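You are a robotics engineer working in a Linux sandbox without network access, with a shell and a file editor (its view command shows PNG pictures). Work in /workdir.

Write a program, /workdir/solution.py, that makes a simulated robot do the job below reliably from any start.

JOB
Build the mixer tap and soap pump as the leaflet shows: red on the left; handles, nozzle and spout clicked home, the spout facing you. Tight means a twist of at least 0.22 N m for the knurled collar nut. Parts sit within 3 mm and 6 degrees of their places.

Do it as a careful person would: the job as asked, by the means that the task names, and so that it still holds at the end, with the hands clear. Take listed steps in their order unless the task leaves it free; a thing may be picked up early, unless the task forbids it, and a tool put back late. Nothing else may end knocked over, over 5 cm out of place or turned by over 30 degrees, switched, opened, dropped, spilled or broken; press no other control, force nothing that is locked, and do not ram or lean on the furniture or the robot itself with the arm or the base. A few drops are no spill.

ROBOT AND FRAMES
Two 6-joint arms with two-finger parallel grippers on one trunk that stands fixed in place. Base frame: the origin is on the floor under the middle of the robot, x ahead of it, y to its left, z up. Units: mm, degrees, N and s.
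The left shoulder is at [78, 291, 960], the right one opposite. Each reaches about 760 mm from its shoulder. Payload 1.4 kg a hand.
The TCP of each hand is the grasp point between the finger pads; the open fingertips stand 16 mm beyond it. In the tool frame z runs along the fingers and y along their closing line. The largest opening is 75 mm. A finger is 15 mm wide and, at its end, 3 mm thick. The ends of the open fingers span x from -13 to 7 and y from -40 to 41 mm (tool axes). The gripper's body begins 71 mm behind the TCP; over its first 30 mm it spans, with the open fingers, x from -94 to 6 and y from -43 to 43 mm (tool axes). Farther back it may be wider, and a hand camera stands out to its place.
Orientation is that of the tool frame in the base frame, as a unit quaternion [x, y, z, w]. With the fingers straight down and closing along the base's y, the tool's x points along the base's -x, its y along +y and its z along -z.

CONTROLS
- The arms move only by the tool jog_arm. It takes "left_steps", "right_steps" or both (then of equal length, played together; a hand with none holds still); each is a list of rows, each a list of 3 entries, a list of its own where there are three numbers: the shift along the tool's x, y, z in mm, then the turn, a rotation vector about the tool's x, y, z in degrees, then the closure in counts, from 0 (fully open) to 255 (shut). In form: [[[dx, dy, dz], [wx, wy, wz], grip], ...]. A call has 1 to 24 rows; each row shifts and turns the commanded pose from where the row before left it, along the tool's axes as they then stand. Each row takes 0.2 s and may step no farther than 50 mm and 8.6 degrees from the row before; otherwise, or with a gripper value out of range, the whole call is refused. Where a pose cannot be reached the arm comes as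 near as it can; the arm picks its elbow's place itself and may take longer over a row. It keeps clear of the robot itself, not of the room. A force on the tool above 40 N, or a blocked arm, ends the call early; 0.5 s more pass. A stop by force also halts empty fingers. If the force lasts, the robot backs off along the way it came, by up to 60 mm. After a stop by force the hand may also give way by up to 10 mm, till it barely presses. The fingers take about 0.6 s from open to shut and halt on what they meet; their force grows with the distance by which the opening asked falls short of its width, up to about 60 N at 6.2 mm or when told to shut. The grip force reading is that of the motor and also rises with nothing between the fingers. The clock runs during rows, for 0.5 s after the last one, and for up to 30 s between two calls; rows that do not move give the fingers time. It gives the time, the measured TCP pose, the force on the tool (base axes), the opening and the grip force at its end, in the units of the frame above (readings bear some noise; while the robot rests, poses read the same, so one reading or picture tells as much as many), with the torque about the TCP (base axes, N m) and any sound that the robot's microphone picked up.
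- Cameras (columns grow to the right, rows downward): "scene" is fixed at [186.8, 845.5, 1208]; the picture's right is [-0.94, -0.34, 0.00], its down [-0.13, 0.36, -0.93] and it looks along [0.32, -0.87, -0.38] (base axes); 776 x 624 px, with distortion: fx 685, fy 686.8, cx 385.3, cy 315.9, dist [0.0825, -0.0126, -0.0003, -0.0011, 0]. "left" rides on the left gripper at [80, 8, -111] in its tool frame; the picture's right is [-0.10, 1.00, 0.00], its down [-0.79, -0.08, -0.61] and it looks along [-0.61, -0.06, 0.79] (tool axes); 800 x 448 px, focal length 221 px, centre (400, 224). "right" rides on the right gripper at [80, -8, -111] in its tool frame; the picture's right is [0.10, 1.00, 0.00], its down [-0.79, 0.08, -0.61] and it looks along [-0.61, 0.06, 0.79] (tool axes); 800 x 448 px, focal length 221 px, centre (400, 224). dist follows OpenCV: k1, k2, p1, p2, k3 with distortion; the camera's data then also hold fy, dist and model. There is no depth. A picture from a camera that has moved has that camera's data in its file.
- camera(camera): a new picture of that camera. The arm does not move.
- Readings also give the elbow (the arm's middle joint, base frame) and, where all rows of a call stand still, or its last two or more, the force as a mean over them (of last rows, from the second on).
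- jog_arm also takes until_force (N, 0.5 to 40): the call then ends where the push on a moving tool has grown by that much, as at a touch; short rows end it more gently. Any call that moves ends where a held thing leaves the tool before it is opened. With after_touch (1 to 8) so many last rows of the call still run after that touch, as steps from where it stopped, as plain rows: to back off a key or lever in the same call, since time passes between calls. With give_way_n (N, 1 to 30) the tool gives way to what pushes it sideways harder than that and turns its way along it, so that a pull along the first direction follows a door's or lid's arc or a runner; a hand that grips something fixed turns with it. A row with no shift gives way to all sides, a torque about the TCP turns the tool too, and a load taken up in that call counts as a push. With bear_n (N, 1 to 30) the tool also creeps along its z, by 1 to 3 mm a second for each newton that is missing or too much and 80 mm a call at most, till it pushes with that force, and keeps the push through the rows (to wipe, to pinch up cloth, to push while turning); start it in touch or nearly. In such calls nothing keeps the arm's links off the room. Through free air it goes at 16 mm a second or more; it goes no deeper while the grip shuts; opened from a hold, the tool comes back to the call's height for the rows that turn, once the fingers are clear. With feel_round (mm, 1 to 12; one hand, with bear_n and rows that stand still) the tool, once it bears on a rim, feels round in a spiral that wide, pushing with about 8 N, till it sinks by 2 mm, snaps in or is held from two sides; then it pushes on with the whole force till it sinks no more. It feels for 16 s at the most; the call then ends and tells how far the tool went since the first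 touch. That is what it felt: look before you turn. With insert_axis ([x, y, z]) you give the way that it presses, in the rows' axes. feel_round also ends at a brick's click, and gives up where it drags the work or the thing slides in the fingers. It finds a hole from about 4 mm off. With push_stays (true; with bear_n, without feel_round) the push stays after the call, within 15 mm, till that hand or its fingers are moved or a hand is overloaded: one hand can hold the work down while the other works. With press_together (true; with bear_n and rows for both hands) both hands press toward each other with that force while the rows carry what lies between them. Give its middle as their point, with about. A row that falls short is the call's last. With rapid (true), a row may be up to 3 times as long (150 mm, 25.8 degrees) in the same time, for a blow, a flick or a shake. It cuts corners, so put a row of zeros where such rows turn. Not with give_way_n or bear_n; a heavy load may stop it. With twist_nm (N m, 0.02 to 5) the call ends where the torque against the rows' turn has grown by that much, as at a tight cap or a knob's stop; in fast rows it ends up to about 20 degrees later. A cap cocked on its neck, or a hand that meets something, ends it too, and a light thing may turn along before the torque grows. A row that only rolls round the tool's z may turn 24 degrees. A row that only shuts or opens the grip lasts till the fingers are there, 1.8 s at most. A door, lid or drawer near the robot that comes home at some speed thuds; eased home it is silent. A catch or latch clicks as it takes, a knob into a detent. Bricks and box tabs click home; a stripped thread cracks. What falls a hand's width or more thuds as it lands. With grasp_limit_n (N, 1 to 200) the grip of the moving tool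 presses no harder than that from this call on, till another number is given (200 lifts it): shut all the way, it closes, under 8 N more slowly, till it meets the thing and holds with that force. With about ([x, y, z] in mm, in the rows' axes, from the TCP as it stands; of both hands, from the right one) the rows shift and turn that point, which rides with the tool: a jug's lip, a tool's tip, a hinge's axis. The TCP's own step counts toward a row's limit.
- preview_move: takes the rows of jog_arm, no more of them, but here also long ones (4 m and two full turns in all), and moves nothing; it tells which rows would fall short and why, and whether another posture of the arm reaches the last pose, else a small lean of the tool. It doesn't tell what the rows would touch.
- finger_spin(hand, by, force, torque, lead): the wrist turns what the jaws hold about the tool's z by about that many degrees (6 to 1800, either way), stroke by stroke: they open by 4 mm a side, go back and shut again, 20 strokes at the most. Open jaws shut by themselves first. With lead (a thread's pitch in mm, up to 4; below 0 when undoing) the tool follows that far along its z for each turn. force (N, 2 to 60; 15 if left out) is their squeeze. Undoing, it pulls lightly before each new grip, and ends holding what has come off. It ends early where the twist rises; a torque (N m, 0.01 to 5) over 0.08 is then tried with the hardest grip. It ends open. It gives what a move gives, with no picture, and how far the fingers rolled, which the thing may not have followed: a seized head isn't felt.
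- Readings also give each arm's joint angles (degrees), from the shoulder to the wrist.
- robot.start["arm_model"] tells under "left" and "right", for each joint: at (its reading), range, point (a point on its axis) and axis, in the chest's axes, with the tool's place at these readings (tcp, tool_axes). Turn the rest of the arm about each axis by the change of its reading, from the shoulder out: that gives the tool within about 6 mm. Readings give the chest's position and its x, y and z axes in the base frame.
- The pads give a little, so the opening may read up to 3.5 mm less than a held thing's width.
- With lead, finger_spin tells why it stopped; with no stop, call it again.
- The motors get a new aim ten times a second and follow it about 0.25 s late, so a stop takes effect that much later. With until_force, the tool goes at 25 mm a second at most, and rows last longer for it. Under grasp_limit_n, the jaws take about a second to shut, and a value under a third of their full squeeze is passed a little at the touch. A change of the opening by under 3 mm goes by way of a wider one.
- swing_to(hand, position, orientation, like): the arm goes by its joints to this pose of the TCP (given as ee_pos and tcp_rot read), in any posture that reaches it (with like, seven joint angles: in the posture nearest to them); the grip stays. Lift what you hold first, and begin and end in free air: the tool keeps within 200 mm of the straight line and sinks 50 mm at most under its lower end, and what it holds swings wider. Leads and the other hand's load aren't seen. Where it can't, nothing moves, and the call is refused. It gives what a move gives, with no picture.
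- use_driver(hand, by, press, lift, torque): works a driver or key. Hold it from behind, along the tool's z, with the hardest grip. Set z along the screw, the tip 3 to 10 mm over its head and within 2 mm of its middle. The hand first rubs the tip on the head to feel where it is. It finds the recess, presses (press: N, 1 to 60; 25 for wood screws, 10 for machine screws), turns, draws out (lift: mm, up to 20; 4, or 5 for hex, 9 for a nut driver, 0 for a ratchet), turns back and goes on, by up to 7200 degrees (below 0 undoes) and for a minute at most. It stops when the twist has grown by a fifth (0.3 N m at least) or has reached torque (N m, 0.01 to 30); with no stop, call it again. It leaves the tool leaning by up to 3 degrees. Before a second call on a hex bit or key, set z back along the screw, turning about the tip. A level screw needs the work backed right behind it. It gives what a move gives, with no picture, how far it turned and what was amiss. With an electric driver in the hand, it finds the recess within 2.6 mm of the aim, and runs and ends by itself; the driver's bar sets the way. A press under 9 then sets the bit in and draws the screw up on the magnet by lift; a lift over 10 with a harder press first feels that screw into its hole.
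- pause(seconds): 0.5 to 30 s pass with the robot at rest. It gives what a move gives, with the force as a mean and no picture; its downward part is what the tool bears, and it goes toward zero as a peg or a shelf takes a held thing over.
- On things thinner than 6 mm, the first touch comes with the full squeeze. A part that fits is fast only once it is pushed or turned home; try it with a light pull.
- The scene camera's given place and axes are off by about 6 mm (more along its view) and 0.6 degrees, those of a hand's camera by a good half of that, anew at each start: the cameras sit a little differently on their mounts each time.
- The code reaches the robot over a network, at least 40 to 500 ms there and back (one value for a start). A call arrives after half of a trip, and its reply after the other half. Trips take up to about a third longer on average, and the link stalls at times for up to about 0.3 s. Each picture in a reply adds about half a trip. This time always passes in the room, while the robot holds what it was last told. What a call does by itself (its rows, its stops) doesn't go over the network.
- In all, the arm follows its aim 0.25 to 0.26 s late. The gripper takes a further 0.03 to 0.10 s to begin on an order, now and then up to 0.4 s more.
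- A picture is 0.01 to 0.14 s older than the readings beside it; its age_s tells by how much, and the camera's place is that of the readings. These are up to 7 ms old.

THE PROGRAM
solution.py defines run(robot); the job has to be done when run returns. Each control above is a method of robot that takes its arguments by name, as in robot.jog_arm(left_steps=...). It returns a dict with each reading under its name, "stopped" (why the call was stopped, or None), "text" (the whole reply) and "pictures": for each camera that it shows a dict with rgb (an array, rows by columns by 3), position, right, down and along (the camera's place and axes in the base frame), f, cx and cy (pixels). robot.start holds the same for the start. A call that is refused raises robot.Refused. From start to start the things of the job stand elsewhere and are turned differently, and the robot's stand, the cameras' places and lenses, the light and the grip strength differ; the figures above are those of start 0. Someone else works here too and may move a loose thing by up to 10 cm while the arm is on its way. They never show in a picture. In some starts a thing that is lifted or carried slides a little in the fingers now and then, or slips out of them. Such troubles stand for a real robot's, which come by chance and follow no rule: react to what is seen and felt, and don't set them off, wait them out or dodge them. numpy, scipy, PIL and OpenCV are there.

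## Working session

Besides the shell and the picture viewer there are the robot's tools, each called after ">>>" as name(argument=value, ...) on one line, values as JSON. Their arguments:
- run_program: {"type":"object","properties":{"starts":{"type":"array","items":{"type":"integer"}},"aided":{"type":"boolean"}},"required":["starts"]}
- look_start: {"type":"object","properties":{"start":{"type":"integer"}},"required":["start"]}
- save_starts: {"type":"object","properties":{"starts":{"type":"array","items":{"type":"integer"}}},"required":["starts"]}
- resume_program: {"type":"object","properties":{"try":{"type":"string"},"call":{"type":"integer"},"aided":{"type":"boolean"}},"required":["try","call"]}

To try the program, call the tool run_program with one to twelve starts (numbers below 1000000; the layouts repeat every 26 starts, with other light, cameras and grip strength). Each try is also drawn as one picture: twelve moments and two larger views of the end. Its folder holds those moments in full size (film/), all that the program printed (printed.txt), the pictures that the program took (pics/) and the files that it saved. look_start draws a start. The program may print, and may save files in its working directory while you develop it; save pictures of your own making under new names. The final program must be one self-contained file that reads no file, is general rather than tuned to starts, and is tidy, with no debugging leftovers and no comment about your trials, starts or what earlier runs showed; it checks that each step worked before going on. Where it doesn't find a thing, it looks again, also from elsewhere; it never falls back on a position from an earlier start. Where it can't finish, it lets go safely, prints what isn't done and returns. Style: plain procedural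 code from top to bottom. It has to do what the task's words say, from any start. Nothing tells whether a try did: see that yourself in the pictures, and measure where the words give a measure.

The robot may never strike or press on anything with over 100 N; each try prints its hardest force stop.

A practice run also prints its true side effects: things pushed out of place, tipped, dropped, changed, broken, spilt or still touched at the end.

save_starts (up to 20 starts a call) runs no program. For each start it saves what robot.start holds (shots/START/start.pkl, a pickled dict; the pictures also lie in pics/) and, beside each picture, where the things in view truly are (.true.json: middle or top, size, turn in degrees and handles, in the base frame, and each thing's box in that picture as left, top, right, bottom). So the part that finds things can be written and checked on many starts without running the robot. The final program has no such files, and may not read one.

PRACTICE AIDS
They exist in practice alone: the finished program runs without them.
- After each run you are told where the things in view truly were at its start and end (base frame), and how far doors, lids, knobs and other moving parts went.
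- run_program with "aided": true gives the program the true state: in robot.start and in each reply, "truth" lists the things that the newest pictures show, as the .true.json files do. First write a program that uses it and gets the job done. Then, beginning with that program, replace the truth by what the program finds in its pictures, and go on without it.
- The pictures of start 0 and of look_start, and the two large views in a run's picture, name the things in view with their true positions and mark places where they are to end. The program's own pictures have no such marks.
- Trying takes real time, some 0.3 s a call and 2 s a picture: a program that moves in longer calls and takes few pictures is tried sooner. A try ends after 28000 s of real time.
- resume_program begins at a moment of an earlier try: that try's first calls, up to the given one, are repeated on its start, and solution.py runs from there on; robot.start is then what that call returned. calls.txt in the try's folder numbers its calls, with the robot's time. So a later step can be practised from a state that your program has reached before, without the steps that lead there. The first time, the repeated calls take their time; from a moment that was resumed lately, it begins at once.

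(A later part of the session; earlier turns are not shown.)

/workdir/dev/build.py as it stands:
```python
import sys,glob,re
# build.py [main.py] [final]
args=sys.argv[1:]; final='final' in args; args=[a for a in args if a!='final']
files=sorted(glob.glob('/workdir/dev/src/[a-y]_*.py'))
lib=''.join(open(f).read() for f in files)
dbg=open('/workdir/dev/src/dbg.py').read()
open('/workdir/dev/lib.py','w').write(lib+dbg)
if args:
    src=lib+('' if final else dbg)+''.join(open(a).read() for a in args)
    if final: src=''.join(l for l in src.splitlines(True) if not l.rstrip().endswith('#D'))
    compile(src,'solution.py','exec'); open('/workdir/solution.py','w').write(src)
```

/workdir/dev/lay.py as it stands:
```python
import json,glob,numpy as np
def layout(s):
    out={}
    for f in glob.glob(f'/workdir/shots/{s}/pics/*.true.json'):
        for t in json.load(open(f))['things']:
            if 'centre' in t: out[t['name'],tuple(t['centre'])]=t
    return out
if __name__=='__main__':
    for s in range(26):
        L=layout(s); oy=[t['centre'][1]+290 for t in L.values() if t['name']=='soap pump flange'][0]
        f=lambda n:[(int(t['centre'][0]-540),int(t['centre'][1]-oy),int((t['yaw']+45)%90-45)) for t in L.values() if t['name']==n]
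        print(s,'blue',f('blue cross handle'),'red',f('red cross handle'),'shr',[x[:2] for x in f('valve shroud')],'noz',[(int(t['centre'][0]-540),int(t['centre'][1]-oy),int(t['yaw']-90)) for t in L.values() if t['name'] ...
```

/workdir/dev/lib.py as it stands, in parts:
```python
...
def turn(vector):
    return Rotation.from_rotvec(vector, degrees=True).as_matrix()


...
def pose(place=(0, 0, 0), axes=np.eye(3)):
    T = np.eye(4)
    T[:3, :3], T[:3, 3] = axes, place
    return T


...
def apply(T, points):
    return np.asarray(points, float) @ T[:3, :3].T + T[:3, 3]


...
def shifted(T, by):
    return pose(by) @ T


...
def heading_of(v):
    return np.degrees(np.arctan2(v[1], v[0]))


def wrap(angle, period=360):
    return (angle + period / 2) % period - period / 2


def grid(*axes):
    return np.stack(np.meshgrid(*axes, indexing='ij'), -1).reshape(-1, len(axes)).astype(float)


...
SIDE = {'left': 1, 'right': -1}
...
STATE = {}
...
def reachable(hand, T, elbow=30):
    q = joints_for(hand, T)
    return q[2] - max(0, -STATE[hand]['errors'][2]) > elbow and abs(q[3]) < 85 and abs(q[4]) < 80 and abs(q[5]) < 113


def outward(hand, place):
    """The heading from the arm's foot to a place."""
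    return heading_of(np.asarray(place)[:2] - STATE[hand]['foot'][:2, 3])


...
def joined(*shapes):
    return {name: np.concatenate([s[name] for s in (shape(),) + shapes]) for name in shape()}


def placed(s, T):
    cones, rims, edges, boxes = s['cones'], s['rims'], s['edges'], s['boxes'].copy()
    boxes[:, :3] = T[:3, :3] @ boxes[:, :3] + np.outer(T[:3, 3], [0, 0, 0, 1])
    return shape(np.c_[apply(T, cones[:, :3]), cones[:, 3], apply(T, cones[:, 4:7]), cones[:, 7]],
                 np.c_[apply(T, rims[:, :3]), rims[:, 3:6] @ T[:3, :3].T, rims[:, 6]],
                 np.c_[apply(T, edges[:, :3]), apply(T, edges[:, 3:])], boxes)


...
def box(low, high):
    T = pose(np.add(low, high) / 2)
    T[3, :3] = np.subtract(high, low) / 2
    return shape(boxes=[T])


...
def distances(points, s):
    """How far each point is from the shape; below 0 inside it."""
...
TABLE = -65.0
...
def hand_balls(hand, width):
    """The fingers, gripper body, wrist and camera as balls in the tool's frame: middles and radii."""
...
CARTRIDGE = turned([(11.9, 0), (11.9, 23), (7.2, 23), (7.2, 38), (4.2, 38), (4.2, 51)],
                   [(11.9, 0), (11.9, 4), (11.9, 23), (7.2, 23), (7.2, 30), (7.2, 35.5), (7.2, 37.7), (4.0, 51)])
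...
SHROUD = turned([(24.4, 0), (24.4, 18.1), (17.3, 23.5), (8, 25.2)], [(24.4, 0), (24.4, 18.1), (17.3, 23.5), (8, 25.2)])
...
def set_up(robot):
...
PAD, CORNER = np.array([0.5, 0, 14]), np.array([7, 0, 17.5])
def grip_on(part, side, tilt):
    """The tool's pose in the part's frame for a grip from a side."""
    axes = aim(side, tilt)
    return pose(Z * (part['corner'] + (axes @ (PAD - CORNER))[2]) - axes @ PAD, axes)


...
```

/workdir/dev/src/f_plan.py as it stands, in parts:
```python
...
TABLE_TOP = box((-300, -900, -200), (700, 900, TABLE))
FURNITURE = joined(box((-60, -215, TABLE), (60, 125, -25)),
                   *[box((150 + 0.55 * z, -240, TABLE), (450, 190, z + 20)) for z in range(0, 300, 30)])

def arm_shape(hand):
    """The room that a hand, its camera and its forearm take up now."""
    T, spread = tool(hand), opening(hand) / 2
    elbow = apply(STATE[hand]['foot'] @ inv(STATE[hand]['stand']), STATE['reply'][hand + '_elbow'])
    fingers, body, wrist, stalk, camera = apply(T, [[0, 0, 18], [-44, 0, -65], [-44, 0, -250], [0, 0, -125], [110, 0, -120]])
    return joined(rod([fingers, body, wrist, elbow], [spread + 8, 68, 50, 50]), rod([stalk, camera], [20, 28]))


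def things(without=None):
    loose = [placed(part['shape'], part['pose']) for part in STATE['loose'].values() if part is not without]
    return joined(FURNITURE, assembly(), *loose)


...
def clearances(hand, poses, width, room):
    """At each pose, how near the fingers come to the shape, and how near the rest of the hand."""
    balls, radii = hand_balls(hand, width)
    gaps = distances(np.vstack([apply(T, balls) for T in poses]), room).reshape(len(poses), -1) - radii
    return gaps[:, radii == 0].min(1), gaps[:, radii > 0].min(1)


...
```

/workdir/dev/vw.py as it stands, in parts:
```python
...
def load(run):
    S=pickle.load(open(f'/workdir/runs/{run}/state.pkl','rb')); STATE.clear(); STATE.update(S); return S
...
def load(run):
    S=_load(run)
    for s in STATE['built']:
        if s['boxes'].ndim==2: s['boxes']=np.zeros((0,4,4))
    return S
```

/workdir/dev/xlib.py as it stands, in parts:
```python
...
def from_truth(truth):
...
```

View /workdir/pics/a.png

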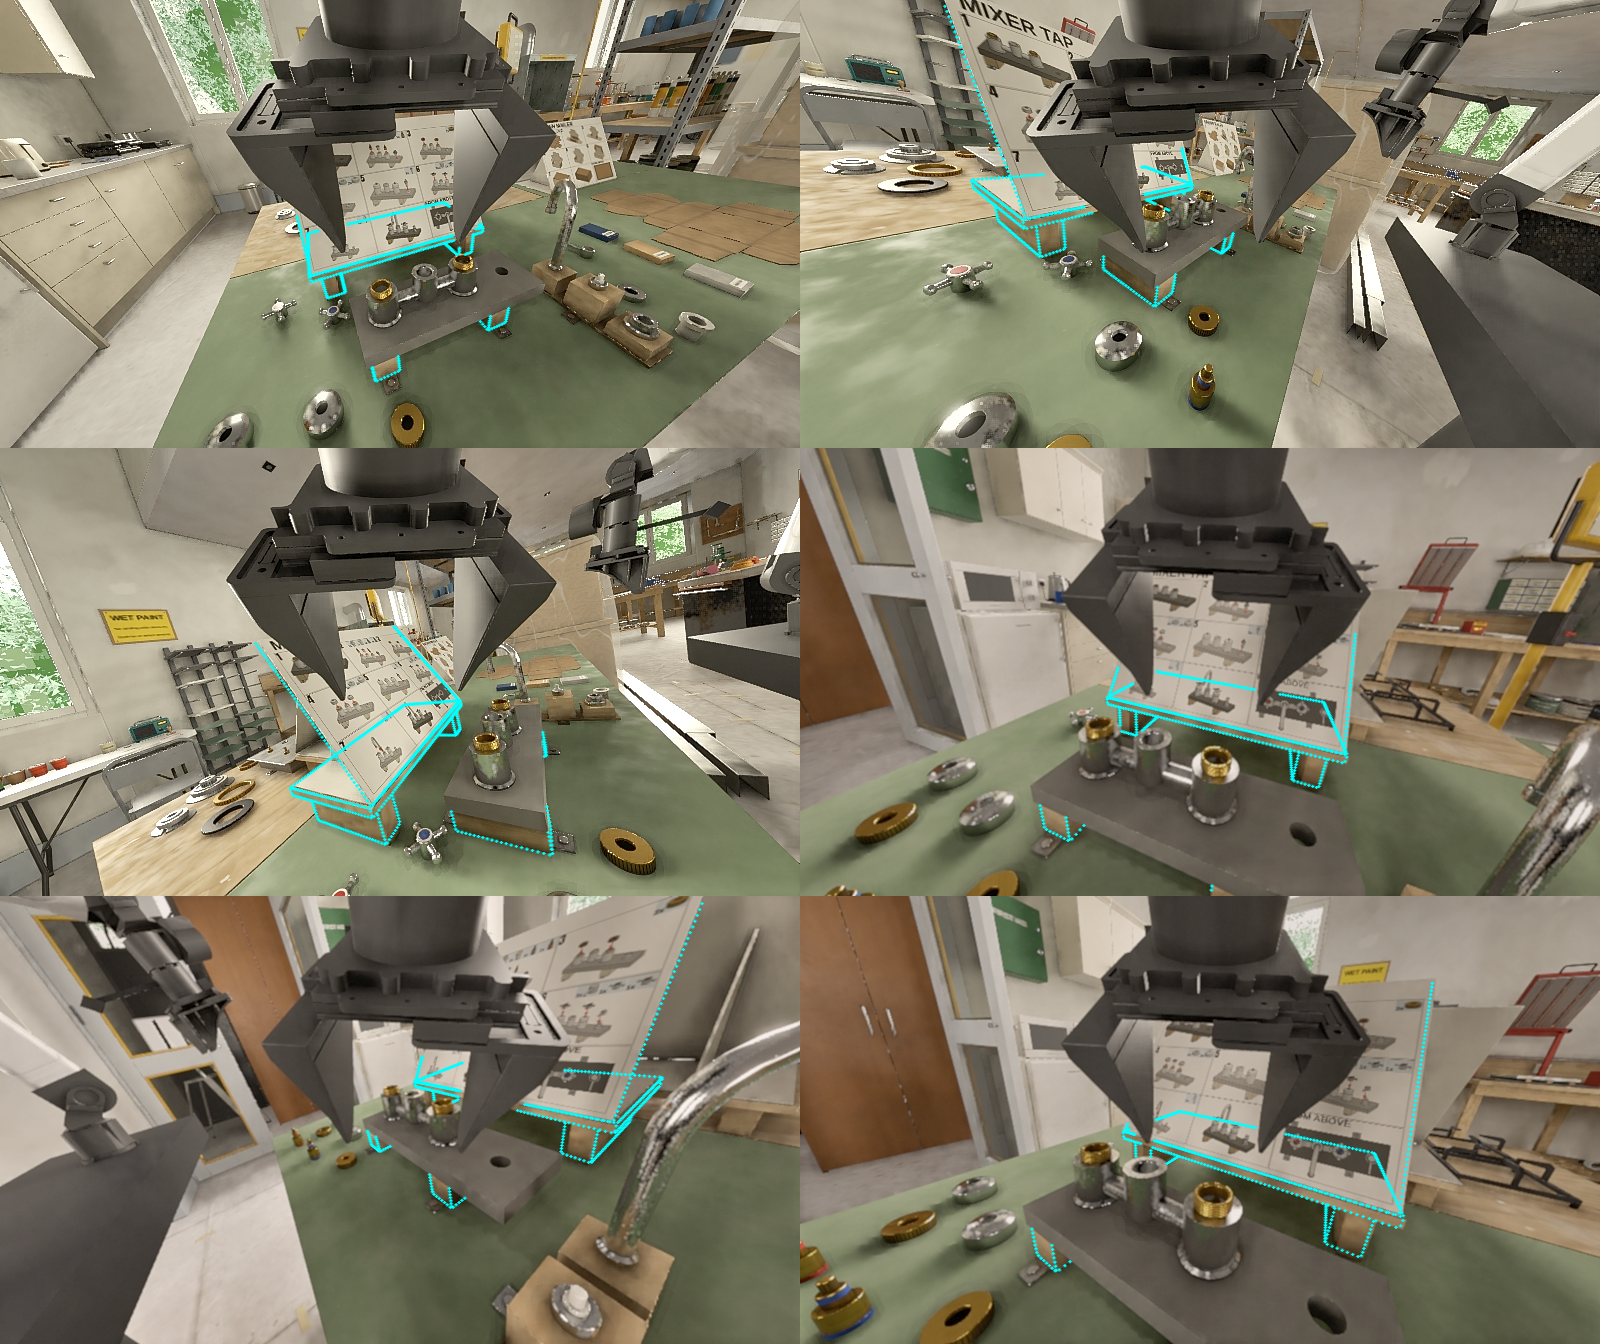

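```bash
cd /workdir/dev; python3 - <<'E'
p='src/f_plan.py'; s=open(p).read()
a=s.index("FURNITURE ="); b=s.index("def arm_shape")
s=s[:a]+'''FURNITURE = joined(*[box((-60, y - 20, TABLE), (60, y + 20, -25)) for y in (96, -115)],
                   *[box((-82, y - 12, TABLE), (82, y + 12, TABLE + 5)) for y in (96, -115)],
                   *[box((151, y - 20, TABLE), (315, y + 20, 0)) for y in (149, -199)], box((139, -239, 0), (335, 189, 15)),
                   placed(box((0, -235, 0), (60, 185, 310)), pose((140, 0, 15), turn(Y * 31))))


'''+s[b:]
s=s.replace("box((0, -235, 0), (60, 185, 310))","box((0, -235, 0), (12, 185, 310))")
open(p,'w').write(s)
E
python3 build.py; cat > sim0.py <<'E'
from vw import *
from lay import layout
import xl
def fake(s):
    L=layout(s); xl.STATE=STATE
    r=pickle.load(open(f'/workdir/shots/{s}/start.pkl','rb'))
    set_up(type('R',(),dict(start=r))()); xl.from_truth(L)
    for h in SIDE: STATE[h]['foot']=shifted(STATE[h]['stand'],-xl.O)
E
(echo "from lib import *"; cat xlib.py) > xl.py
cat > n5.py <<'E'
from sim0 import *
for s in range(26):
    fake(s)
    for k in list(STATE['loose']):
        if 'handle' not in k and k not in('rack','spout'): del STATE['loose'][k]
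    STATE['built']=[placed(SHROUD,pose((0,y,50))) for y in(75,-75)]+[placed(CARTRIDGE,pose((0,y,36))) for y in(75,-75)]
    for name in ('blue handle','red handle'):
        if name not in STATE['loose']: continue
        p=STATE['loose'][name]; out=[]
        for style,width,op,corner,sides,off in (('knob',65.4,75,10,(0,90,180,270),0),('diag',24,40,16,(45,135,225,315),0),('near',12,30,10,(0,90,180,270),-25),('far',12,30,10,(0,90,180,270),25),('top',24,38,21.5,range(0,360,10),0)):
            best=(-99,)
            for side in sides:
                for tilt in range(20,61,5):
                    T=p['pose']@pose(turn(Z*side)@X*off)@grip_on(dict(p,corner=corner),side,tilt)
                    if abs(wrap(heading_of(T[:3,1])-90-outward('left',T[:3,3])))<110 and reachable('left',T,30) and reachable('left',shifted(T,Z*50),30):
                        f,r=clearances('left',[T],op,joined(things(p),TABLE_TOP))
                        best=max(best,(round(min(f[0],r[0]-2),1),round(wrap(heading_of(T[:3,1])-90)),tilt))
            out.append((style,)+best)
        if out[0][1]<6: print(s,name,p['pose'][:2,3],round(wrap(heading_of(p['pose'][:3,0]),90)),*[' '.join(map(str,o))+' |' for o in out])
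E
python3 n5.py
```

```text
0 blue handle [106.  84.] 28 knob -9.4 -62 45 | diag -3.8 -17 35 | near -2.0 -62 40 | far -5.2 -62 50 | top 1.3 -22 35 |
1 blue handle [ 84. 159.] -36 knob -0.9 -36 50 | diag 4.1 -81 55 | near 11.4 -36 25 | far 10.0 -36 50 | top 22.6 -76 45 |
2 blue handle [101.  89.] -33 knob -9.4 -33 45 | diag -7.9 -78 55 | near -9.5 -33 30 | far -1.5 -33 45 | top -0.5 -33 35 |
5 red handle [169. 267.] 28 knob 2.0 28 50 | diag 17.1 -17 45 | near 11.1 28 45 | far 10.8 28 50 | top 22.6 8 45 |
8 red handle [155. 249.] 21 knob -1.9 21 55 | diag 17.1 -24 45 | near 11.2 21 35 | far 2.8 21 45 | top 22.6 -9 45 |
13 blue handle [ 42. 175.] -17 knob 5.7 -17 50 | diag 17.3 -62 30 | near 11.4 -17 25 | far 11.4 -17 25 | top 22.8 -67 30 |
18 blue handle [106. 143.] -23 knob -4.3 -23 30 | diag 4.1 -68 55 | near 7.6 -23 50 | far -3.0 -23 50 | top 12.3 -43 50 |
```

```bash
cd /workdir/dev; cat > n6.py <<'E'
from sim0 import *
for s in (0,2):
  for built in (0,1):
    fake(s)
    for k in list(STATE['loose']):
        if 'handle' not in k and k not in('rack','spout'): del STATE['loose'][k]
    STATE['built']=[placed(SHROUD,pose((0,y,50))) for y in(75,-75)]+[placed(CARTRIDGE,pose((0,y,36))) for y in(75,-75)] if built else []
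    p=STATE['loose']['blue handle']; room=joined(things(p),TABLE_TOP)
    for style,op,corner,sides,offs in (('knob',72,12,np.arange(0,360,90),[0]),('diag',36,16,np.arange(45,360,90),[0]),('spoke',22,12,np.arange(0,360,90),[-28,-20,20,28]),('top',36,21.5,range(0,360,10),[0]),('push',0,14,range(0,360,10),[0])):
        best=(-99,)
        for side,off,tilt,lean,skew in grid(sides,offs,range(20,61,5),[0] if style=='knob' else [-20,-10,0,10,20] if style in('spoke','push') else [0],[-15,0,15] if style=='spoke' else [0]):
                T=p['pose']@pose(turn(Z*side)@X*off)@grip_on(dict(p,corner=corner),side+skew,tilt); T=T@pose(PAD)@pose(axes=turn(X*lean))@pose(-PAD)
                if abs(wrap(heading_of(T[:3,1])-90-outward('left',T[:3,3])))<110 and reachable('left',T,28) and reachable('left',shifted(T,Z*40),26):
                    b,r=hand_balls('left',op); g=distances(apply(T,b),room)-r
                    best=max(best,(round(g.min(),1),round(wrap(heading_of(T[:3,1])-90)),tilt,off,lean,b[g.argmin()].round().tolist(),apply(T,b[g.argmin()]).round().tolist()))
        print(s,built,style,*best)
E
python3 n6.py
```

```text
0 0 knob -9.0 -62 55.0 0.0 0.0 [7.0, -36.0, -47.0] [49.0, 115.0, -16.0]
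0 0 diag -1.8 -17 35.0 0.0 0.0 [88.0, 9.0, -121.0] [-34.0, 136.0, 18.0]
0 0 spoke 5.0 -77 50.0 -28.0 0.0 [-14.0, -28.0, -35.0] [59.0, 130.0, -3.0]
0 0 top 1.7 -22 35.0 0.0 0.0 [7.0, -36.0, -35.0] [62.0, 64.0, -0.0]
0 0 push 7.3 -88 45.0 0.0 -20.0 [-4.0, -35.0, -72.0] [55.0, 141.0, 8.0]
0 1 knob -9.0 -62 55.0 0.0 0.0 [7.0, -36.0, -47.0] [49.0, 115.0, -16.0]
0 1 diag -1.8 -17 35.0 0.0 0.0 [88.0, 9.0, -121.0] [-34.0, 136.0, 18.0]
0 1 spoke 5.0 -77 50.0 -28.0 0.0 [-14.0, -28.0, -35.0] [59.0, 130.0, -3.0]
0 1 top 1.7 -22 35.0 0.0 0.0 [7.0, -36.0, -35.0] [62.0, 64.0, -0.0]
0 1 push 7.3 -88 45.0 0.0 -20.0 [-4.0, -35.0, -72.0] [55.0, 141.0, 8.0]
2 0 knob -7.5 -33 30.0 0.0 0.0 [7.0, -54.0, -35.0] [47.0, 61.0, -8.0]
2 0 diag -5.9 -78 55.0 0.0 0.0 [88.0, 9.0, -121.0] [76.0, 248.0, -36.0]
2 0 spoke 2.0 -25 45.0 20.0 10.0 [7.0, -34.0, -47.0] [62.0, 72.0, -4.0]
2 0 top 4.2 -13 30.0 0.0 0.0 [7.0, -36.0, -35.0] [64.0, 61.0, 2.0]
2 0 push 8.0 -13 30.0 0.0 20.0 [7.0, 0.0, -47.0] [68.0, 112.0, 2.0]
2 1 knob -7.5 -33 30.0 0.0 0.0 [7.0, -54.0, -35.0] [47.0, 61.0, -8.0]
2 1 diag -5.9 -78 55.0 0.0 0.0 [88.0, 9.0, -121.0] [76.0, 248.0, -36.0]
2 1 spoke 2.0 -25 45.0 20.0 10.0 [7.0, -34.0, -47.0] [62.0, 72.0, -4.0]
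2 1 top 4.2 -13 30.0 0.0 0.0 [7.0, -36.0, -35.0] [64.0, 61.0, 2.0]
2 1 push 8.0 -13 30.0 0.0 20.0 [7.0, 0.0, -47.0] [68.0, 112.0, 2.0]
```

```bash
cd /workdir/dev; python3 build.py xlib.py x8.py; free -m
```

```text
               total        used        free      shared  buff/cache   available
Mem:            3984         349        3382          13         477        3635
Swap:              0           0           0
```

>>> run_program(starts=[2,4,5,6,11,7,8,10,12,13], aided=true)

```text
start 2: the program ran to its end; ended at 516 s after 231 calls; force stops 0; side effects: none; picture: runs/021_start2/film.png
truly, at the start (base frame, mm): red tap cartridge middle [323.0, 335.0, 755.0], turned -100.0 degrees; valve shroud middle [476.0, 306.0, 742.0], turned -81.0 degrees; blue tap cartridge middle [326.0, 124.0, 755.0], turned -108.0 degrees; valve shroud middle [397.0, 96.0, 742.0], turned -117.0 degrees; spout bush middle [336.0, -360.0, 747.0], turned -112.0 degrees; spout trim ring middle [410.0, -395.0, 736.0], turned -81.0 degrees; soap pump flange middle [370.0, -275.0, 760.0], turned -90.0 degrees; soap pump middle [440.0, -275.0, 778.0], turned -90.0 degrees; knurled collar nut middle [405.0, 327.0, 737.0], turned -94.0 degrees; red cross handle middle [599.0, 306.0, 744.0], turned -78.0 degrees; knurled collar nut middle [412.0, 230.0, 737.0], turned -108.0 degrees; blue cross handle middle [641.0, 104.0, 744.0], turned -33.0 degrees; swivel spout middle [559.0, -313.0, 842.0], turned 50.0 degrees; soap nozzle middle [513.0, -394.0, 742.0], turned 80.0 degrees
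truly, at the end (base frame, mm): valve shroud middle [541.0, 90.0, 857.0], turned -100.0 degrees; blue tap cartridge middle [326.0, 124.0, 755.0], turned -108.0 degrees; valve shroud middle [397.0, 96.0, 742.0], turned -117.0 degrees; spout trim ring middle [410.0, -395.0, 736.0], turned -81.0 degrees; soap pump flange middle [370.0, -275.0, 760.0], turned -90.0 degrees; soap pump middle [440.0, -275.0, 778.0], turned -90.0 degrees; red cross handle middle [540.0, 90.0, 885.0], turned -90.0 degrees; knurled collar nut middle [412.0, 230.0, 737.0], turned -108.0 degrees; blue cross handle middle [641.0, 104.0, 744.0], turned -33.0 degrees; swivel spout middle [559.0, -313.0, 842.0], turned 50.0 degrees; soap nozzle middle [513.0, -394.0, 742.0], turned 80.0 degrees; leaflet middle [771.0, -10.0, 943.0], turned -90.0 degrees; leaflet middle [964.0, -130.0, 923.0], turned 90.0 degrees

start 4: the program ran to its end; ended at 540 s after 252 calls; force stops 0; side effects: none; picture: runs/021_start4/film.png
truly, at the start (base frame, mm): red tap cartridge middle [343.0, 328.0, 755.0], turned -54.0 degrees; valve shroud middle [501.0, 299.0, 742.0], turned -81.0 degrees; blue tap cartridge middle [399.0, 247.0, 755.0], turned -82.0 degrees; valve shroud middle [463.0, 197.0, 742.0], turned -73.0 degrees; spout bush middle [361.0, -362.0, 747.0], turned -87.0 degrees; spout trim ring middle [434.0, -391.0, 736.0], turned -87.0 degrees; soap pump flange middle [370.0, -275.0, 760.0], turned -90.0 degrees; soap pump middle [440.0, -275.0, 778.0], turned -90.0 degrees; knurled collar nut middle [399.0, 322.0, 737.0], turned -91.0 degrees; red cross handle middle [687.0, 318.0, 744.0], turned -75.0 degrees; knurled collar nut middle [417.0, 115.0, 737.0],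 turned -91.0 degrees; swivel spout middle [559.0, -313.0, 842.0], turned 50.0 degrees; soap nozzle middle [551.0, -418.0, 742.0], turned 84.0 degrees
truly, at the end (base frame, mm): valve shroud middle [541.0, 89.0, 857.0], turned -110.0 degrees; blue tap cartridge middle [399.0, 247.0, 755.0], turned -82.0 degrees; valve shroud middle [463.0, 197.0, 742.0], turned -73.0 degrees; spout bush middle [361.0, -362.0, 747.0], turned -87.0 degrees; spout trim ring middle [434.0, -391.0, 736.0], turned -87.0 degrees; soap pump flange middle [370.0, -275.0, 760.0], turned -90.0 degrees; soap pump middle [440.0, -275.0, 778.0], turned -90.0 degrees; red cross handle middle [541.0, 90.0, 885.0], turned -91.0 degrees; knurled collar nut middle [417.0, 115.0, 737.0], turned -91.0 degrees; blue cross handle middle [602.0, 191.0, 744.0], turned -67.0 degrees; swivel spout middle [559.0, -313.0, 842.0], turned 50.0 degrees; soap nozzle middle [551.0, -418.0, 742.0], turned 84.0 degrees; leaflet middle [771.0, -10.0, 943.0], turned -90.0 degrees; leaflet middle [964.0, -130.0, 923.0], turned 90.0 degrees

start 5: the program ran to its end; ended at 444 s after 218 calls; force stops 0; side effects: none; picture: runs/021_start5/film.png
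truly, at the start (base frame, mm): red tap cartridge middle [359.0, 297.0, 755.0], turned -107.0 degrees; valve shroud middle [562.0, 340.0, 742.0], turned -67.0 degrees; blue tap cartridge middle [406.0, 125.0, 755.0], turned -89.0 degrees; valve shroud middle [509.0, 166.0, 742.0], turned -84.0 degrees; spout bush middle [330.0, -388.0, 747.0], turned -106.0 degrees; spout trim ring middle [411.0, -406.0, 736.0], turned -103.0 degrees; soap pump flange middle [370.0, -275.0, 760.0], turned -90.0 degrees; soap pump middle [440.0, -275.0, 778.0], turned -90.0 degrees; knurled collar nut middle [423.0, 318.0, 737.0], turned -101.0 degrees; red cross handle middle [709.0, 282.0, 744.0], turned -62.0 degrees; knurled collar nut middle [425.0, 203.0, 737.0], turned -93.0 degrees; swivel spout middle [559.0, -313.0, 842.0], turned 50.0 degrees; soap nozzle middle [543.0, -416.0, 742.0], turned 83.0 degrees
truly, at the end (base frame, mm): red tap cartridge middle [359.0, 297.0, 755.0], turned -107.0 degrees; valve shroud middle [541.0, -60.0, 857.0], turned -111.0 degrees; blue tap cartridge middle [541.0, -60.0, 856.0], turned -110.0 degrees; valve shroud middle [509.0, 166.0, 742.0], turned -84.0 degrees; spout bush middle [330.0, -388.0, 747.0], turned -106.0 degrees; spout trim ring middle [411.0, -406.0, 736.0], turned -103.0 degrees; soap pump flange middle [370.0, -275.0, 760.0], turned -90.0 degrees; soap pump middle [440.0, -275.0, 778.0], turned -90.0 degrees; red cross handle middle [709.0, 282.0, 744.0], turned -62.0 degrees; knurled collar nut middle [425.0, 203.0, 737.0], turned -93.0 degrees; blue cross handle middle [639.0, 123.0, 744.0], turned -45.0 degrees; swivel spout middle [559.0, -313.0, 842.0], turned 50.0 degrees; soap nozzle middle [543.0, -416.0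, 742.0], turned 83.0 degrees; leaflet middle [771.0, -10.0, 943.0], turned -90.0 degrees; oak sample middle [490.0, -575.0, 738.0], turned -94.0 degrees; blue door sample middle [600.0, -575.0, 738.0], turned -88.0 degrees
no way was found to bring the blue handle to its place

start 6: the program ran to its end; ended at 118 s after 66 calls; force stops 0; side effects: tap valve blue is still touched; picture: runs/021_start6/film.png
truly, at the start (base frame, mm): red tap cartridge middle [422.0, 376.0, 755.0], turned -120.0 degrees; valve shroud middle [500.0, 307.0, 742.0], turned -113.0 degrees; blue tap cartridge middle [432.0, 197.0, 755.0], turned -96.0 degrees; valve shroud middle [520.0, 208.0, 742.0], turned -85.0 degrees; spout bush middle [353.0, -418.0, 747.0], turned -57.0 degrees; spout trim ring middle [427.0, -383.0, 736.0], turned -87.0 degrees; soap pump flange middle [370.0, -275.0, 760.0], turned -90.0 degrees; soap pump middle [440.0, -275.0, 778.0], turned -90.0 degrees; knurled collar nut middle [405.0, 283.0, 737.0], turned -67.0 degrees; red cross handle middle [658.0, 335.0, 744.0], turned -72.0 degrees; knurled collar nut middle [410.0, 87.0, 737.0], turned -95.0 degrees; swivel spout middle [559.0, -313.0, 842.0], turned 50.0 degrees; soap nozzle middle [602.0, -430.0, 742.0], turned 68.0 degrees
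truly, at the end (base frame, mm): red tap cartridge middle [422.0, 376.0, 755.0], turned -120.0 degrees; valve shroud middle [500.0, 307.0, 742.0], turned -113.0 degrees; blue tap cartridge middle [432.0, 196.0, 758.0], turned -96.0 degrees; valve shroud middle [520.0, 208.0, 742.0], turned -85.0 degrees; spout bush middle [353.0, -418.0, 747.0], turned -57.0 degrees; spout trim ring middle [427.0, -383.0, 736.0], turned -87.0 degrees; soap pump flange middle [370.0, -275.0, 760.0], turned -90.0 degrees; soap pump middle [440.0, -275.0, 778.0], turned -90.0 degrees; knurled collar nut middle [405.0, 283.0, 737.0], turned -67.0 degrees; red cross handle middle [658.0, 335.0, 744.0], turned -72.0 degrees; knurled collar nut middle [410.0, 87.0, 737.0], turned -95.0 degrees; blue cross handle middle [616.0, 227.0, 744.0], turned -55.0 degrees; swivel spout middle [559.0, -313.0, 842.0], turned 50.0 degrees; soap nozzle middle [602.0, -430.0, 742.0], turned 68.0 degrees; leaflet middle [771.0, -10.0, 943.0], turned -90.0 degrees
no grip

start 11: the program ran to its end; ended at 428 s after 211 calls; force stops 0; side effects: none; picture: runs/021_start11/film.png
truly, at the start (base frame, mm): red tap cartridge middle [417.0, 112.0, 755.0], turned -66.0 degrees; valve shroud middle [531.0, 230.0, 742.0], turned -78.0 degrees; blue tap cartridge middle [380.0, 172.0, 755.0], turned -123.0 degrees; valve shroud middle [514.0, 77.0, 742.0], turned -63.0 degrees; spout bush middle [354.0, -497.0, 747.0], turned -100.0 degrees; spout trim ring middle [419.0, -472.0, 736.0], turned -89.0 degrees; soap pump flange middle [370.0, -375.0, 760.0], turned -90.0 degrees; soap pump middle [440.0, -375.0, 778.0], turned -90.0 degrees; knurled collar nut middle [417.0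, 238.0, 737.0], turned -91.0 degrees; red cross handle middle [645.0, 228.0, 744.0], turned -48.0 degrees; knurled collar nut middle [403.0, 13.0, 737.0], turned -103.0 degrees; swivel spout middle [559.0, -413.0, 842.0], turned 50.0 degrees; soap nozzle middle [530.0, -508.0, 742.0], turned 96.0 degrees
truly, at the end (base frame, mm): red tap cartridge middle [417.0, 112.0, 755.0], turned -66.0 degrees; valve shroud middle [367.0, -172.0, 742.0], turned -126.0 degrees; blue tap cartridge middle [541.0, -160.0, 856.0], turned -160.0 degrees; valve shroud middle [514.0, 77.0, 742.0], turned -63.0 degrees; spout bush middle [354.0, -497.0, 747.0], turned -100.0 degrees; spout trim ring middle [419.0, -472.0, 736.0], turned -89.0 degrees; soap pump flange middle [370.0, -375.0, 760.0], turned -90.0 degrees; soap pump middle [440.0, -375.0, 778.0], turned -90.0 degrees; knurled collar nut middle [540.0, -160.0, 854.0], turned -158.0 degrees; red cross handle middle [645.0, 228.0, 744.0], turned -48.0 degrees; knurled collar nut middle [403.0, 13.0, 737.0], turned -103.0 degrees; blue cross handle middle [634.0, 95.0, 744.0], turned -43.0 degrees; swivel spout middle [559.0, -413.0, 842.0], turned 50.0 degrees; soap nozzle middle [530.0, -508.0, 742.0], turned 96.0 degrees; leaflet middle [771.0, -110.0, 943.0], turned -90.0 degrees
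no grip

start 7: the program ran to its end; ended at 252 s after 127 calls; force stops 0; side effects: tap nozzle is still touched; picture: runs/021_start7/film.png
truly, at the start (base frame, mm): red tap cartridge middle [396.0, 209.0, 755.0], turned -108.0 degrees; valve shroud middle [571.0, 337.0, 742.0], turned -64.0 degrees; blue tap cartridge middle [340.0, 134.0, 755.0], turned -61.0 degrees; valve shroud middle [490.0, 176.0, 742.0], turned -91.0 degrees; spout bush middle [410.0, -358.0, 747.0], turned -63.0 degrees; spout trim ring middle [428.0, -425.0, 736.0], turned -74.0 degrees; soap pump flange middle [370.0, -275.0, 760.0], turned -90.0 degrees; soap pump middle [440.0, -275.0, 778.0], turned -90.0 degrees; knurled collar nut middle [426.0, 281.0, 737.0], turned -103.0 degrees; red cross handle middle [676.0, 327.0, 744.0], turned -37.0 degrees; knurled collar nut middle [410.0, 143.0, 737.0], turned -82.0 degrees; blue cross handle middle [588.0, 212.0, 744.0], turned -39.0 degrees; swivel spout middle [559.0, -313.0, 842.0], turned 50.0 degrees; soap nozzle middle [588.0, -408.0, 742.0], turned 65.0 degrees
truly, at the end (base frame, mm): red tap cartridge middle [396.0, 209.0, 755.0], turned -108.0 degrees; valve shroud middle [571.0, 337.0, 742.0], turned -64.0 degrees; blue tap cartridge middle [340.0, 134.0, 755.0], turned -61.0 degrees; valve shroud middle [490.0, 176.0, 742.0], turned -91.0 degrees; spout bush middle [410.0, -358.0, 747.0], turned -63.0 degrees; soap pump flange middle [541.0, -155.0, 795.0], turned -81.0 degrees; soap pump middle [541.0, -155.0, 805.0], turned -80.0 degrees; knurled collar nut middle [426.0, 281.0, 737.0], turned -103.0 degrees; red cross handle middle [676.0, 327.0, 744.0], turned -37.0 degrees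; knurled collar nut middle [410.0, 143.0, 737.0], turned -82.0 degrees; blue cross handle middle [588.0, 212.0, 744.0], turned -39.0 degrees; swivel spout middle [559.0, -312.0, 842.0], turned 50.0 degrees; soap nozzle middle [588.0, -405.0, 773.0], turned 72.0 degrees; blue door sample middle [600.0, -575.0, 738.0], turned -88.0 degrees; oak sample middle [490.0, -575.0, 738.0], turned -94.0 degrees; concrete sample middle [380.0, -575.0, 738.0], turned -87.0 degrees
the right arm has no clear way

start 8: the program ran to its end; ended at 284 s after 135 calls; force stops 0; side effects: none; picture: runs/021_start8/film.png
truly, at the start (base frame, mm): red tap cartridge middle [427.0, 213.0, 755.0], turned -115.0 degrees; valve shroud middle [567.0, 222.0, 742.0], turned -127.0 degrees; blue tap cartridge middle [403.0, 168.0, 755.0], turned -93.0 degrees; valve shroud middle [486.0, 187.0, 742.0], turned -92.0 degrees; spout bush middle [332.0, -392.0, 747.0], turned -88.0 degrees; spout trim ring middle [432.0, -426.0, 736.0], turned -91.0 degrees; soap pump flange middle [370.0, -275.0, 760.0], turned -90.0 degrees; soap pump middle [440.0, -275.0, 778.0], turned -90.0 degrees; knurled collar nut middle [406.0, 298.0, 737.0], turned -92.0 degrees; red cross handle middle [695.0, 264.0, 744.0], turned -69.0 degrees; knurled collar nut middle [338.0, 139.0, 737.0], turned -108.0 degrees; swivel spout middle [559.0, -313.0, 842.0], turned 50.0 degrees; soap nozzle middle [550.0, -422.0, 742.0], turned 73.0 degrees
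truly, at the end (base frame, mm): red tap cartridge middle [427.0, 213.0, 755.0], turned -115.0 degrees; valve shroud middle [567.0, 222.0, 742.0], turned -127.0 degrees; blue tap cartridge middle [403.0, 168.0, 755.0], turned -93.0 degrees; valve shroud middle [486.0, 187.0, 742.0], turned -92.0 degrees; spout bush middle [332.0, -392.0, 747.0], turned -88.0 degrees; spout trim ring middle [432.0, -426.0, 736.0], turned -91.0 degrees; soap pump flange middle [541.0, -155.0, 795.0], turned -80.0 degrees; soap pump middle [542.0, -155.0, 805.0], turned -80.0 degrees; knurled collar nut middle [406.0, 298.0, 737.0], turned -92.0 degrees; red cross handle middle [695.0, 264.0, 744.0], turned -69.0 degrees; knurled collar nut middle [338.0, 139.0, 737.0], turned -108.0 degrees; blue cross handle middle [626.0, 64.0, 744.0], turned -66.0 degrees; swivel spout middle [559.0, -313.0, 842.0], turned 50.0 degrees; soap nozzle middle [317.0, -90.0, 742.0], turned 23.0 degrees; leaflet middle [771.0, -10.0, 943.0], turned -90.0 degrees
truly, parts that move: brown mailer left back ear turns from 90 (shut) to 0 (open) degrees: 0 at the start, 0 to 0 on the way, 0 at the end; brown mailer left inner wall turns from 90 (shut) to 0 (open) degrees: 0 at the start, 0 to 0 on the way, 0 at the end
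the nozzle was dropped

start 10: the program ran to its end; ended at 434 s after 234 calls; force stops 0; side effects: none; picture: runs/021_start10/film.png
truly, at the start (base frame, mm): red tap cartridge middle [359.0, 356.0, 755.0], turned -82.0 degrees; valve shroud middle [358.0, 167.0, 742.0], turned -62.0 degrees; blue tap cartridge middle [406.0, 93.0, 755.0], turned -98.0 degrees; valve shroud middle [504.0, 210.0, 742.0], turned -117.0 degrees; spout bush middle [462.0, -376.0, 747.0], turned -95.0 degrees; spout trim ring middle [407.0, -399.0, 736.0], turned -89.0 degrees; soap pump flange middle [370.0, -275.0, 760.0], turned -90.0 degrees; soap pump middle [440.0, -275.0, 778.0], turned -90.0 degrees; knurled collar nut middle [427.0, 342.0, 737.0], turned -78.0 degrees; red cross handle middle [575.0, 314.0, 744.0], turned -75.0 degrees; knurled collar nut middle [340.0, 90.0, 737.0], turned -113.0 degrees; blue cross handle middle [613.0, 206.0, 744.0], turned -19.0 degrees; swivel spout middle [559.0, -313.0, 842.0], turned 50.0 degrees; soap nozzle middle [591.0, -420.0, 742.0], turned 50.0 degrees; concrete sample middle [380.0, -575.0, 738.0], turned -87.0 degrees; oak sample middle [490.0, -575.0, 738.0], turned -94.0 degrees
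truly, at the end (base frame, mm): red tap cartridge middle [359.0, 356.0, 755.0], turned -82.0 degrees; valve shroud middle [358.0, 167.0, 742.0], turned -62.0 degrees; blue tap cartridge middle [406.0, 93.0, 755.0], turned -98.0 degrees; valve shroud middle [504.0, 210.0, 742.0], turned -117.0 degrees; spout trim ring middle [538.0, 15.0, 865.0], turned -43.0 degrees; soap pump flange middle [541.0, -155.0, 795.0], turned -70.0 degrees; soap pump middle [541.0, -155.0, 805.0], turned -70.0 degrees; knurled collar nut middle [427.0, 342.0, 737.0], turned -78.0 degrees; red cross handle middle [575.0, 314.0, 744.0], turned -75.0 degrees; knurled collar nut middle [340.0, 90.0, 737.0], turned -113.0 degrees; blue cross handle middle [613.0, 206.0, 744.0], turned -19.0 degrees; swivel spout middle [476.0, 29.0, 932.0], turned -103.0 degrees; soap nozzle middle [591.0, -420.0, 742.0], turned 50.0 degrees; concrete sample middle [380.0, -575.0, 738.0], turned -87.0 degrees; leaflet middle [771.0, -10.0, 943.0], turned -90.0 degrees; oak sample middle [490.0, -575.0, 738.0], turned -94.0 degrees

start 12: the program ran to its end; ended at 248 s after 134 calls; force stops 0; side effects: none; picture: runs/021_start12/film.png
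truly, at the start (base frame, mm): red tap cartridge middle [372.0, 226.0, 755.0], turned -58.0 degrees; valve shroud middle [501.0, 184.0, 742.0], turned -120.0 degrees; blue tap cartridge middle [360.0, 15.0, 755.0], turned -112.0 degrees; valve shroud middle [498.0, 75.0, 742.0], turned -103.0 degrees; spout bush middle [359.0, -476.0, 747.0], turned -97.0 degrees; spout trim ring middle [422.0, -468.0, 736.0], turned -103.0 degrees; soap pump flange middle [370.0, -375.0, 760.0], turned -90.0 degrees; soap pump middle [440.0, -375.0, 778.0], turned -90.0 degrees; knurled collar nut middle [538.0, 265.0, 737.0], turned -78.0 degrees; red cross handle middle [667.0, 224.0, 744.0], turned -25.0 degrees; knurled collar nut middle [417.0, 155.0, 737.0], turned -98.0 degrees; blue cross handle middle [602.0, 108.0, 744.0], turned -58.0 degrees; swivel spout middle [559.0, -413.0, 842.0], turned 50.0 degrees; soap nozzle middle [499.0, -535.0, 742.0], turned 94.0 degrees
truly, at the end (base frame, mm): red tap cartridge middle [372.0, 226.0, 755.0], turned -58.0 degrees; valve shroud middle [501.0, 184.0, 742.0], turned -120.0 degrees; blue tap cartridge middle [360.0, 15.0, 755.0], turned -112.0 degrees; valve shroud middle [498.0, 75.0, 742.0], turned -103.0 degrees; spout bush middle [299.0, -508.0, 748.0], turned -3.0 degrees; spout trim ring middle [422.0, -468.0, 736.0], turned -103.0 degrees; soap pump flange middle [540.0, -256.0, 795.0], turned -80.0 degrees; soap pump middle [541.0, -257.0, 805.0], turned -80.0 degrees; knurled collar nut middle [538.0, 265.0, 737.0], turned -78.0 degrees; red cross handle middle [667.0, 224.0, 744.0], turned -25.0 degrees; knurled collar nut middle [417.0, 155.0, 737.0], turned -98.0 degrees; blue cross handle middle [602.0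, 108.0, 744.0], turned -58.0 degrees; swivel spout middle [559.0, -413.0, 842.0], turned 50.0 degrees; soap nozzle middle [499.0, -535.0, 742.0], turned 94.0 degrees; concrete sample middle [380.0, -675.0, 738.0], turned -87.0 degrees; oak sample middle [490.0, -675.0, 738.0], turned -94.0 degrees
truly, parts that move: brown mailer left inner wall turns from 90 (shut) to 0 (open) degrees: 0 at the start, 0 to 0 on the way, 0 at the end
the bush was dropped

start 13: the program ran to its end; ended at 451 s after 234 calls; force stops 0; side effects: none; picture: runs/021_start13/film.png
truly, at the start (base frame, mm): red tap cartridge middle [436.0, 374.0, 755.0], turned -89.0 degrees; valve shroud middle [489.0, 347.0, 742.0], turned -89.0 degrees; blue tap cartridge middle [417.0, 243.0, 755.0], turned -118.0 degrees; valve shroud middle [488.0, 224.0, 742.0], turned -88.0 degrees; spout bush middle [343.0, -412.0, 747.0], turned -60.0 degrees; spout trim ring middle [421.0, -418.0, 736.0], turned -101.0 degrees; soap pump flange middle [370.0, -275.0, 760.0], turned -90.0 degrees; soap pump middle [440.0, -275.0, 778.0], turned -90.0 degrees; knurled collar nut middle [411.0, 320.0, 737.0], turned -83.0 degrees; red cross handle middle [599.0, 327.0, 744.0], turned -66.0 degrees; knurled collar nut middle [399.0, 109.0, 737.0], turned -116.0 degrees; blue cross handle middle [582.0, 190.0, 744.0], turned -17.0 degrees; swivel spout middle [559.0, -313.0, 842.0], turned 50.0 degrees; soap nozzle middle [546.0, -416.0, 742.0], turned 54.0 degrees; concrete sample middle [380.0, -575.0, 738.0], turned -87.0 degrees; oak sample middle [490.0, -575.0, 738.0], turned -94.0 degrees
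truly, at the end (base frame, mm): red tap cartridge middle [436.0, 374.0, 755.0], turned -89.0 degrees; valve shroud middle [489.0, 347.0, 742.0], turned -89.0 degrees; blue tap cartridge middle [417.0, 243.0, 755.0], turned -118.0 degrees; valve shroud middle [488.0, 224.0, 742.0], turned -88.0 degrees; spout trim ring middle [540.0, 15.0, 863.0], turned -60.0 degrees; soap pump flange middle [541.0, -155.0, 795.0], turned -80.0 degrees; soap pump middle [541.0, -155.0, 805.0], turned -81.0 degrees; knurled collar nut middle [411.0, 320.0, 737.0], turned -83.0 degrees; red cross handle middle [599.0, 327.0, 744.0], turned -66.0 degrees; knurled collar nut middle [399.0, 109.0, 737.0], turned -116.0 degrees; blue cross handle middle [582.0, 190.0, 744.0], turned -17.0 degrees; swivel spout middle [567.0, 62.0, 937.0], turned 150.0 degrees; soap nozzle middle [546.0, -416.0, 742.0], turned 54.0 degrees; concrete sample middle [380.0, -575.0, 738.0], turned -87.0 degrees; leaflet middle [771.0, -10.0, 943.0], turned -90.0 degrees; oak sample middle [490.0, -575.0, 738.0], turned -94.0 degrees
```

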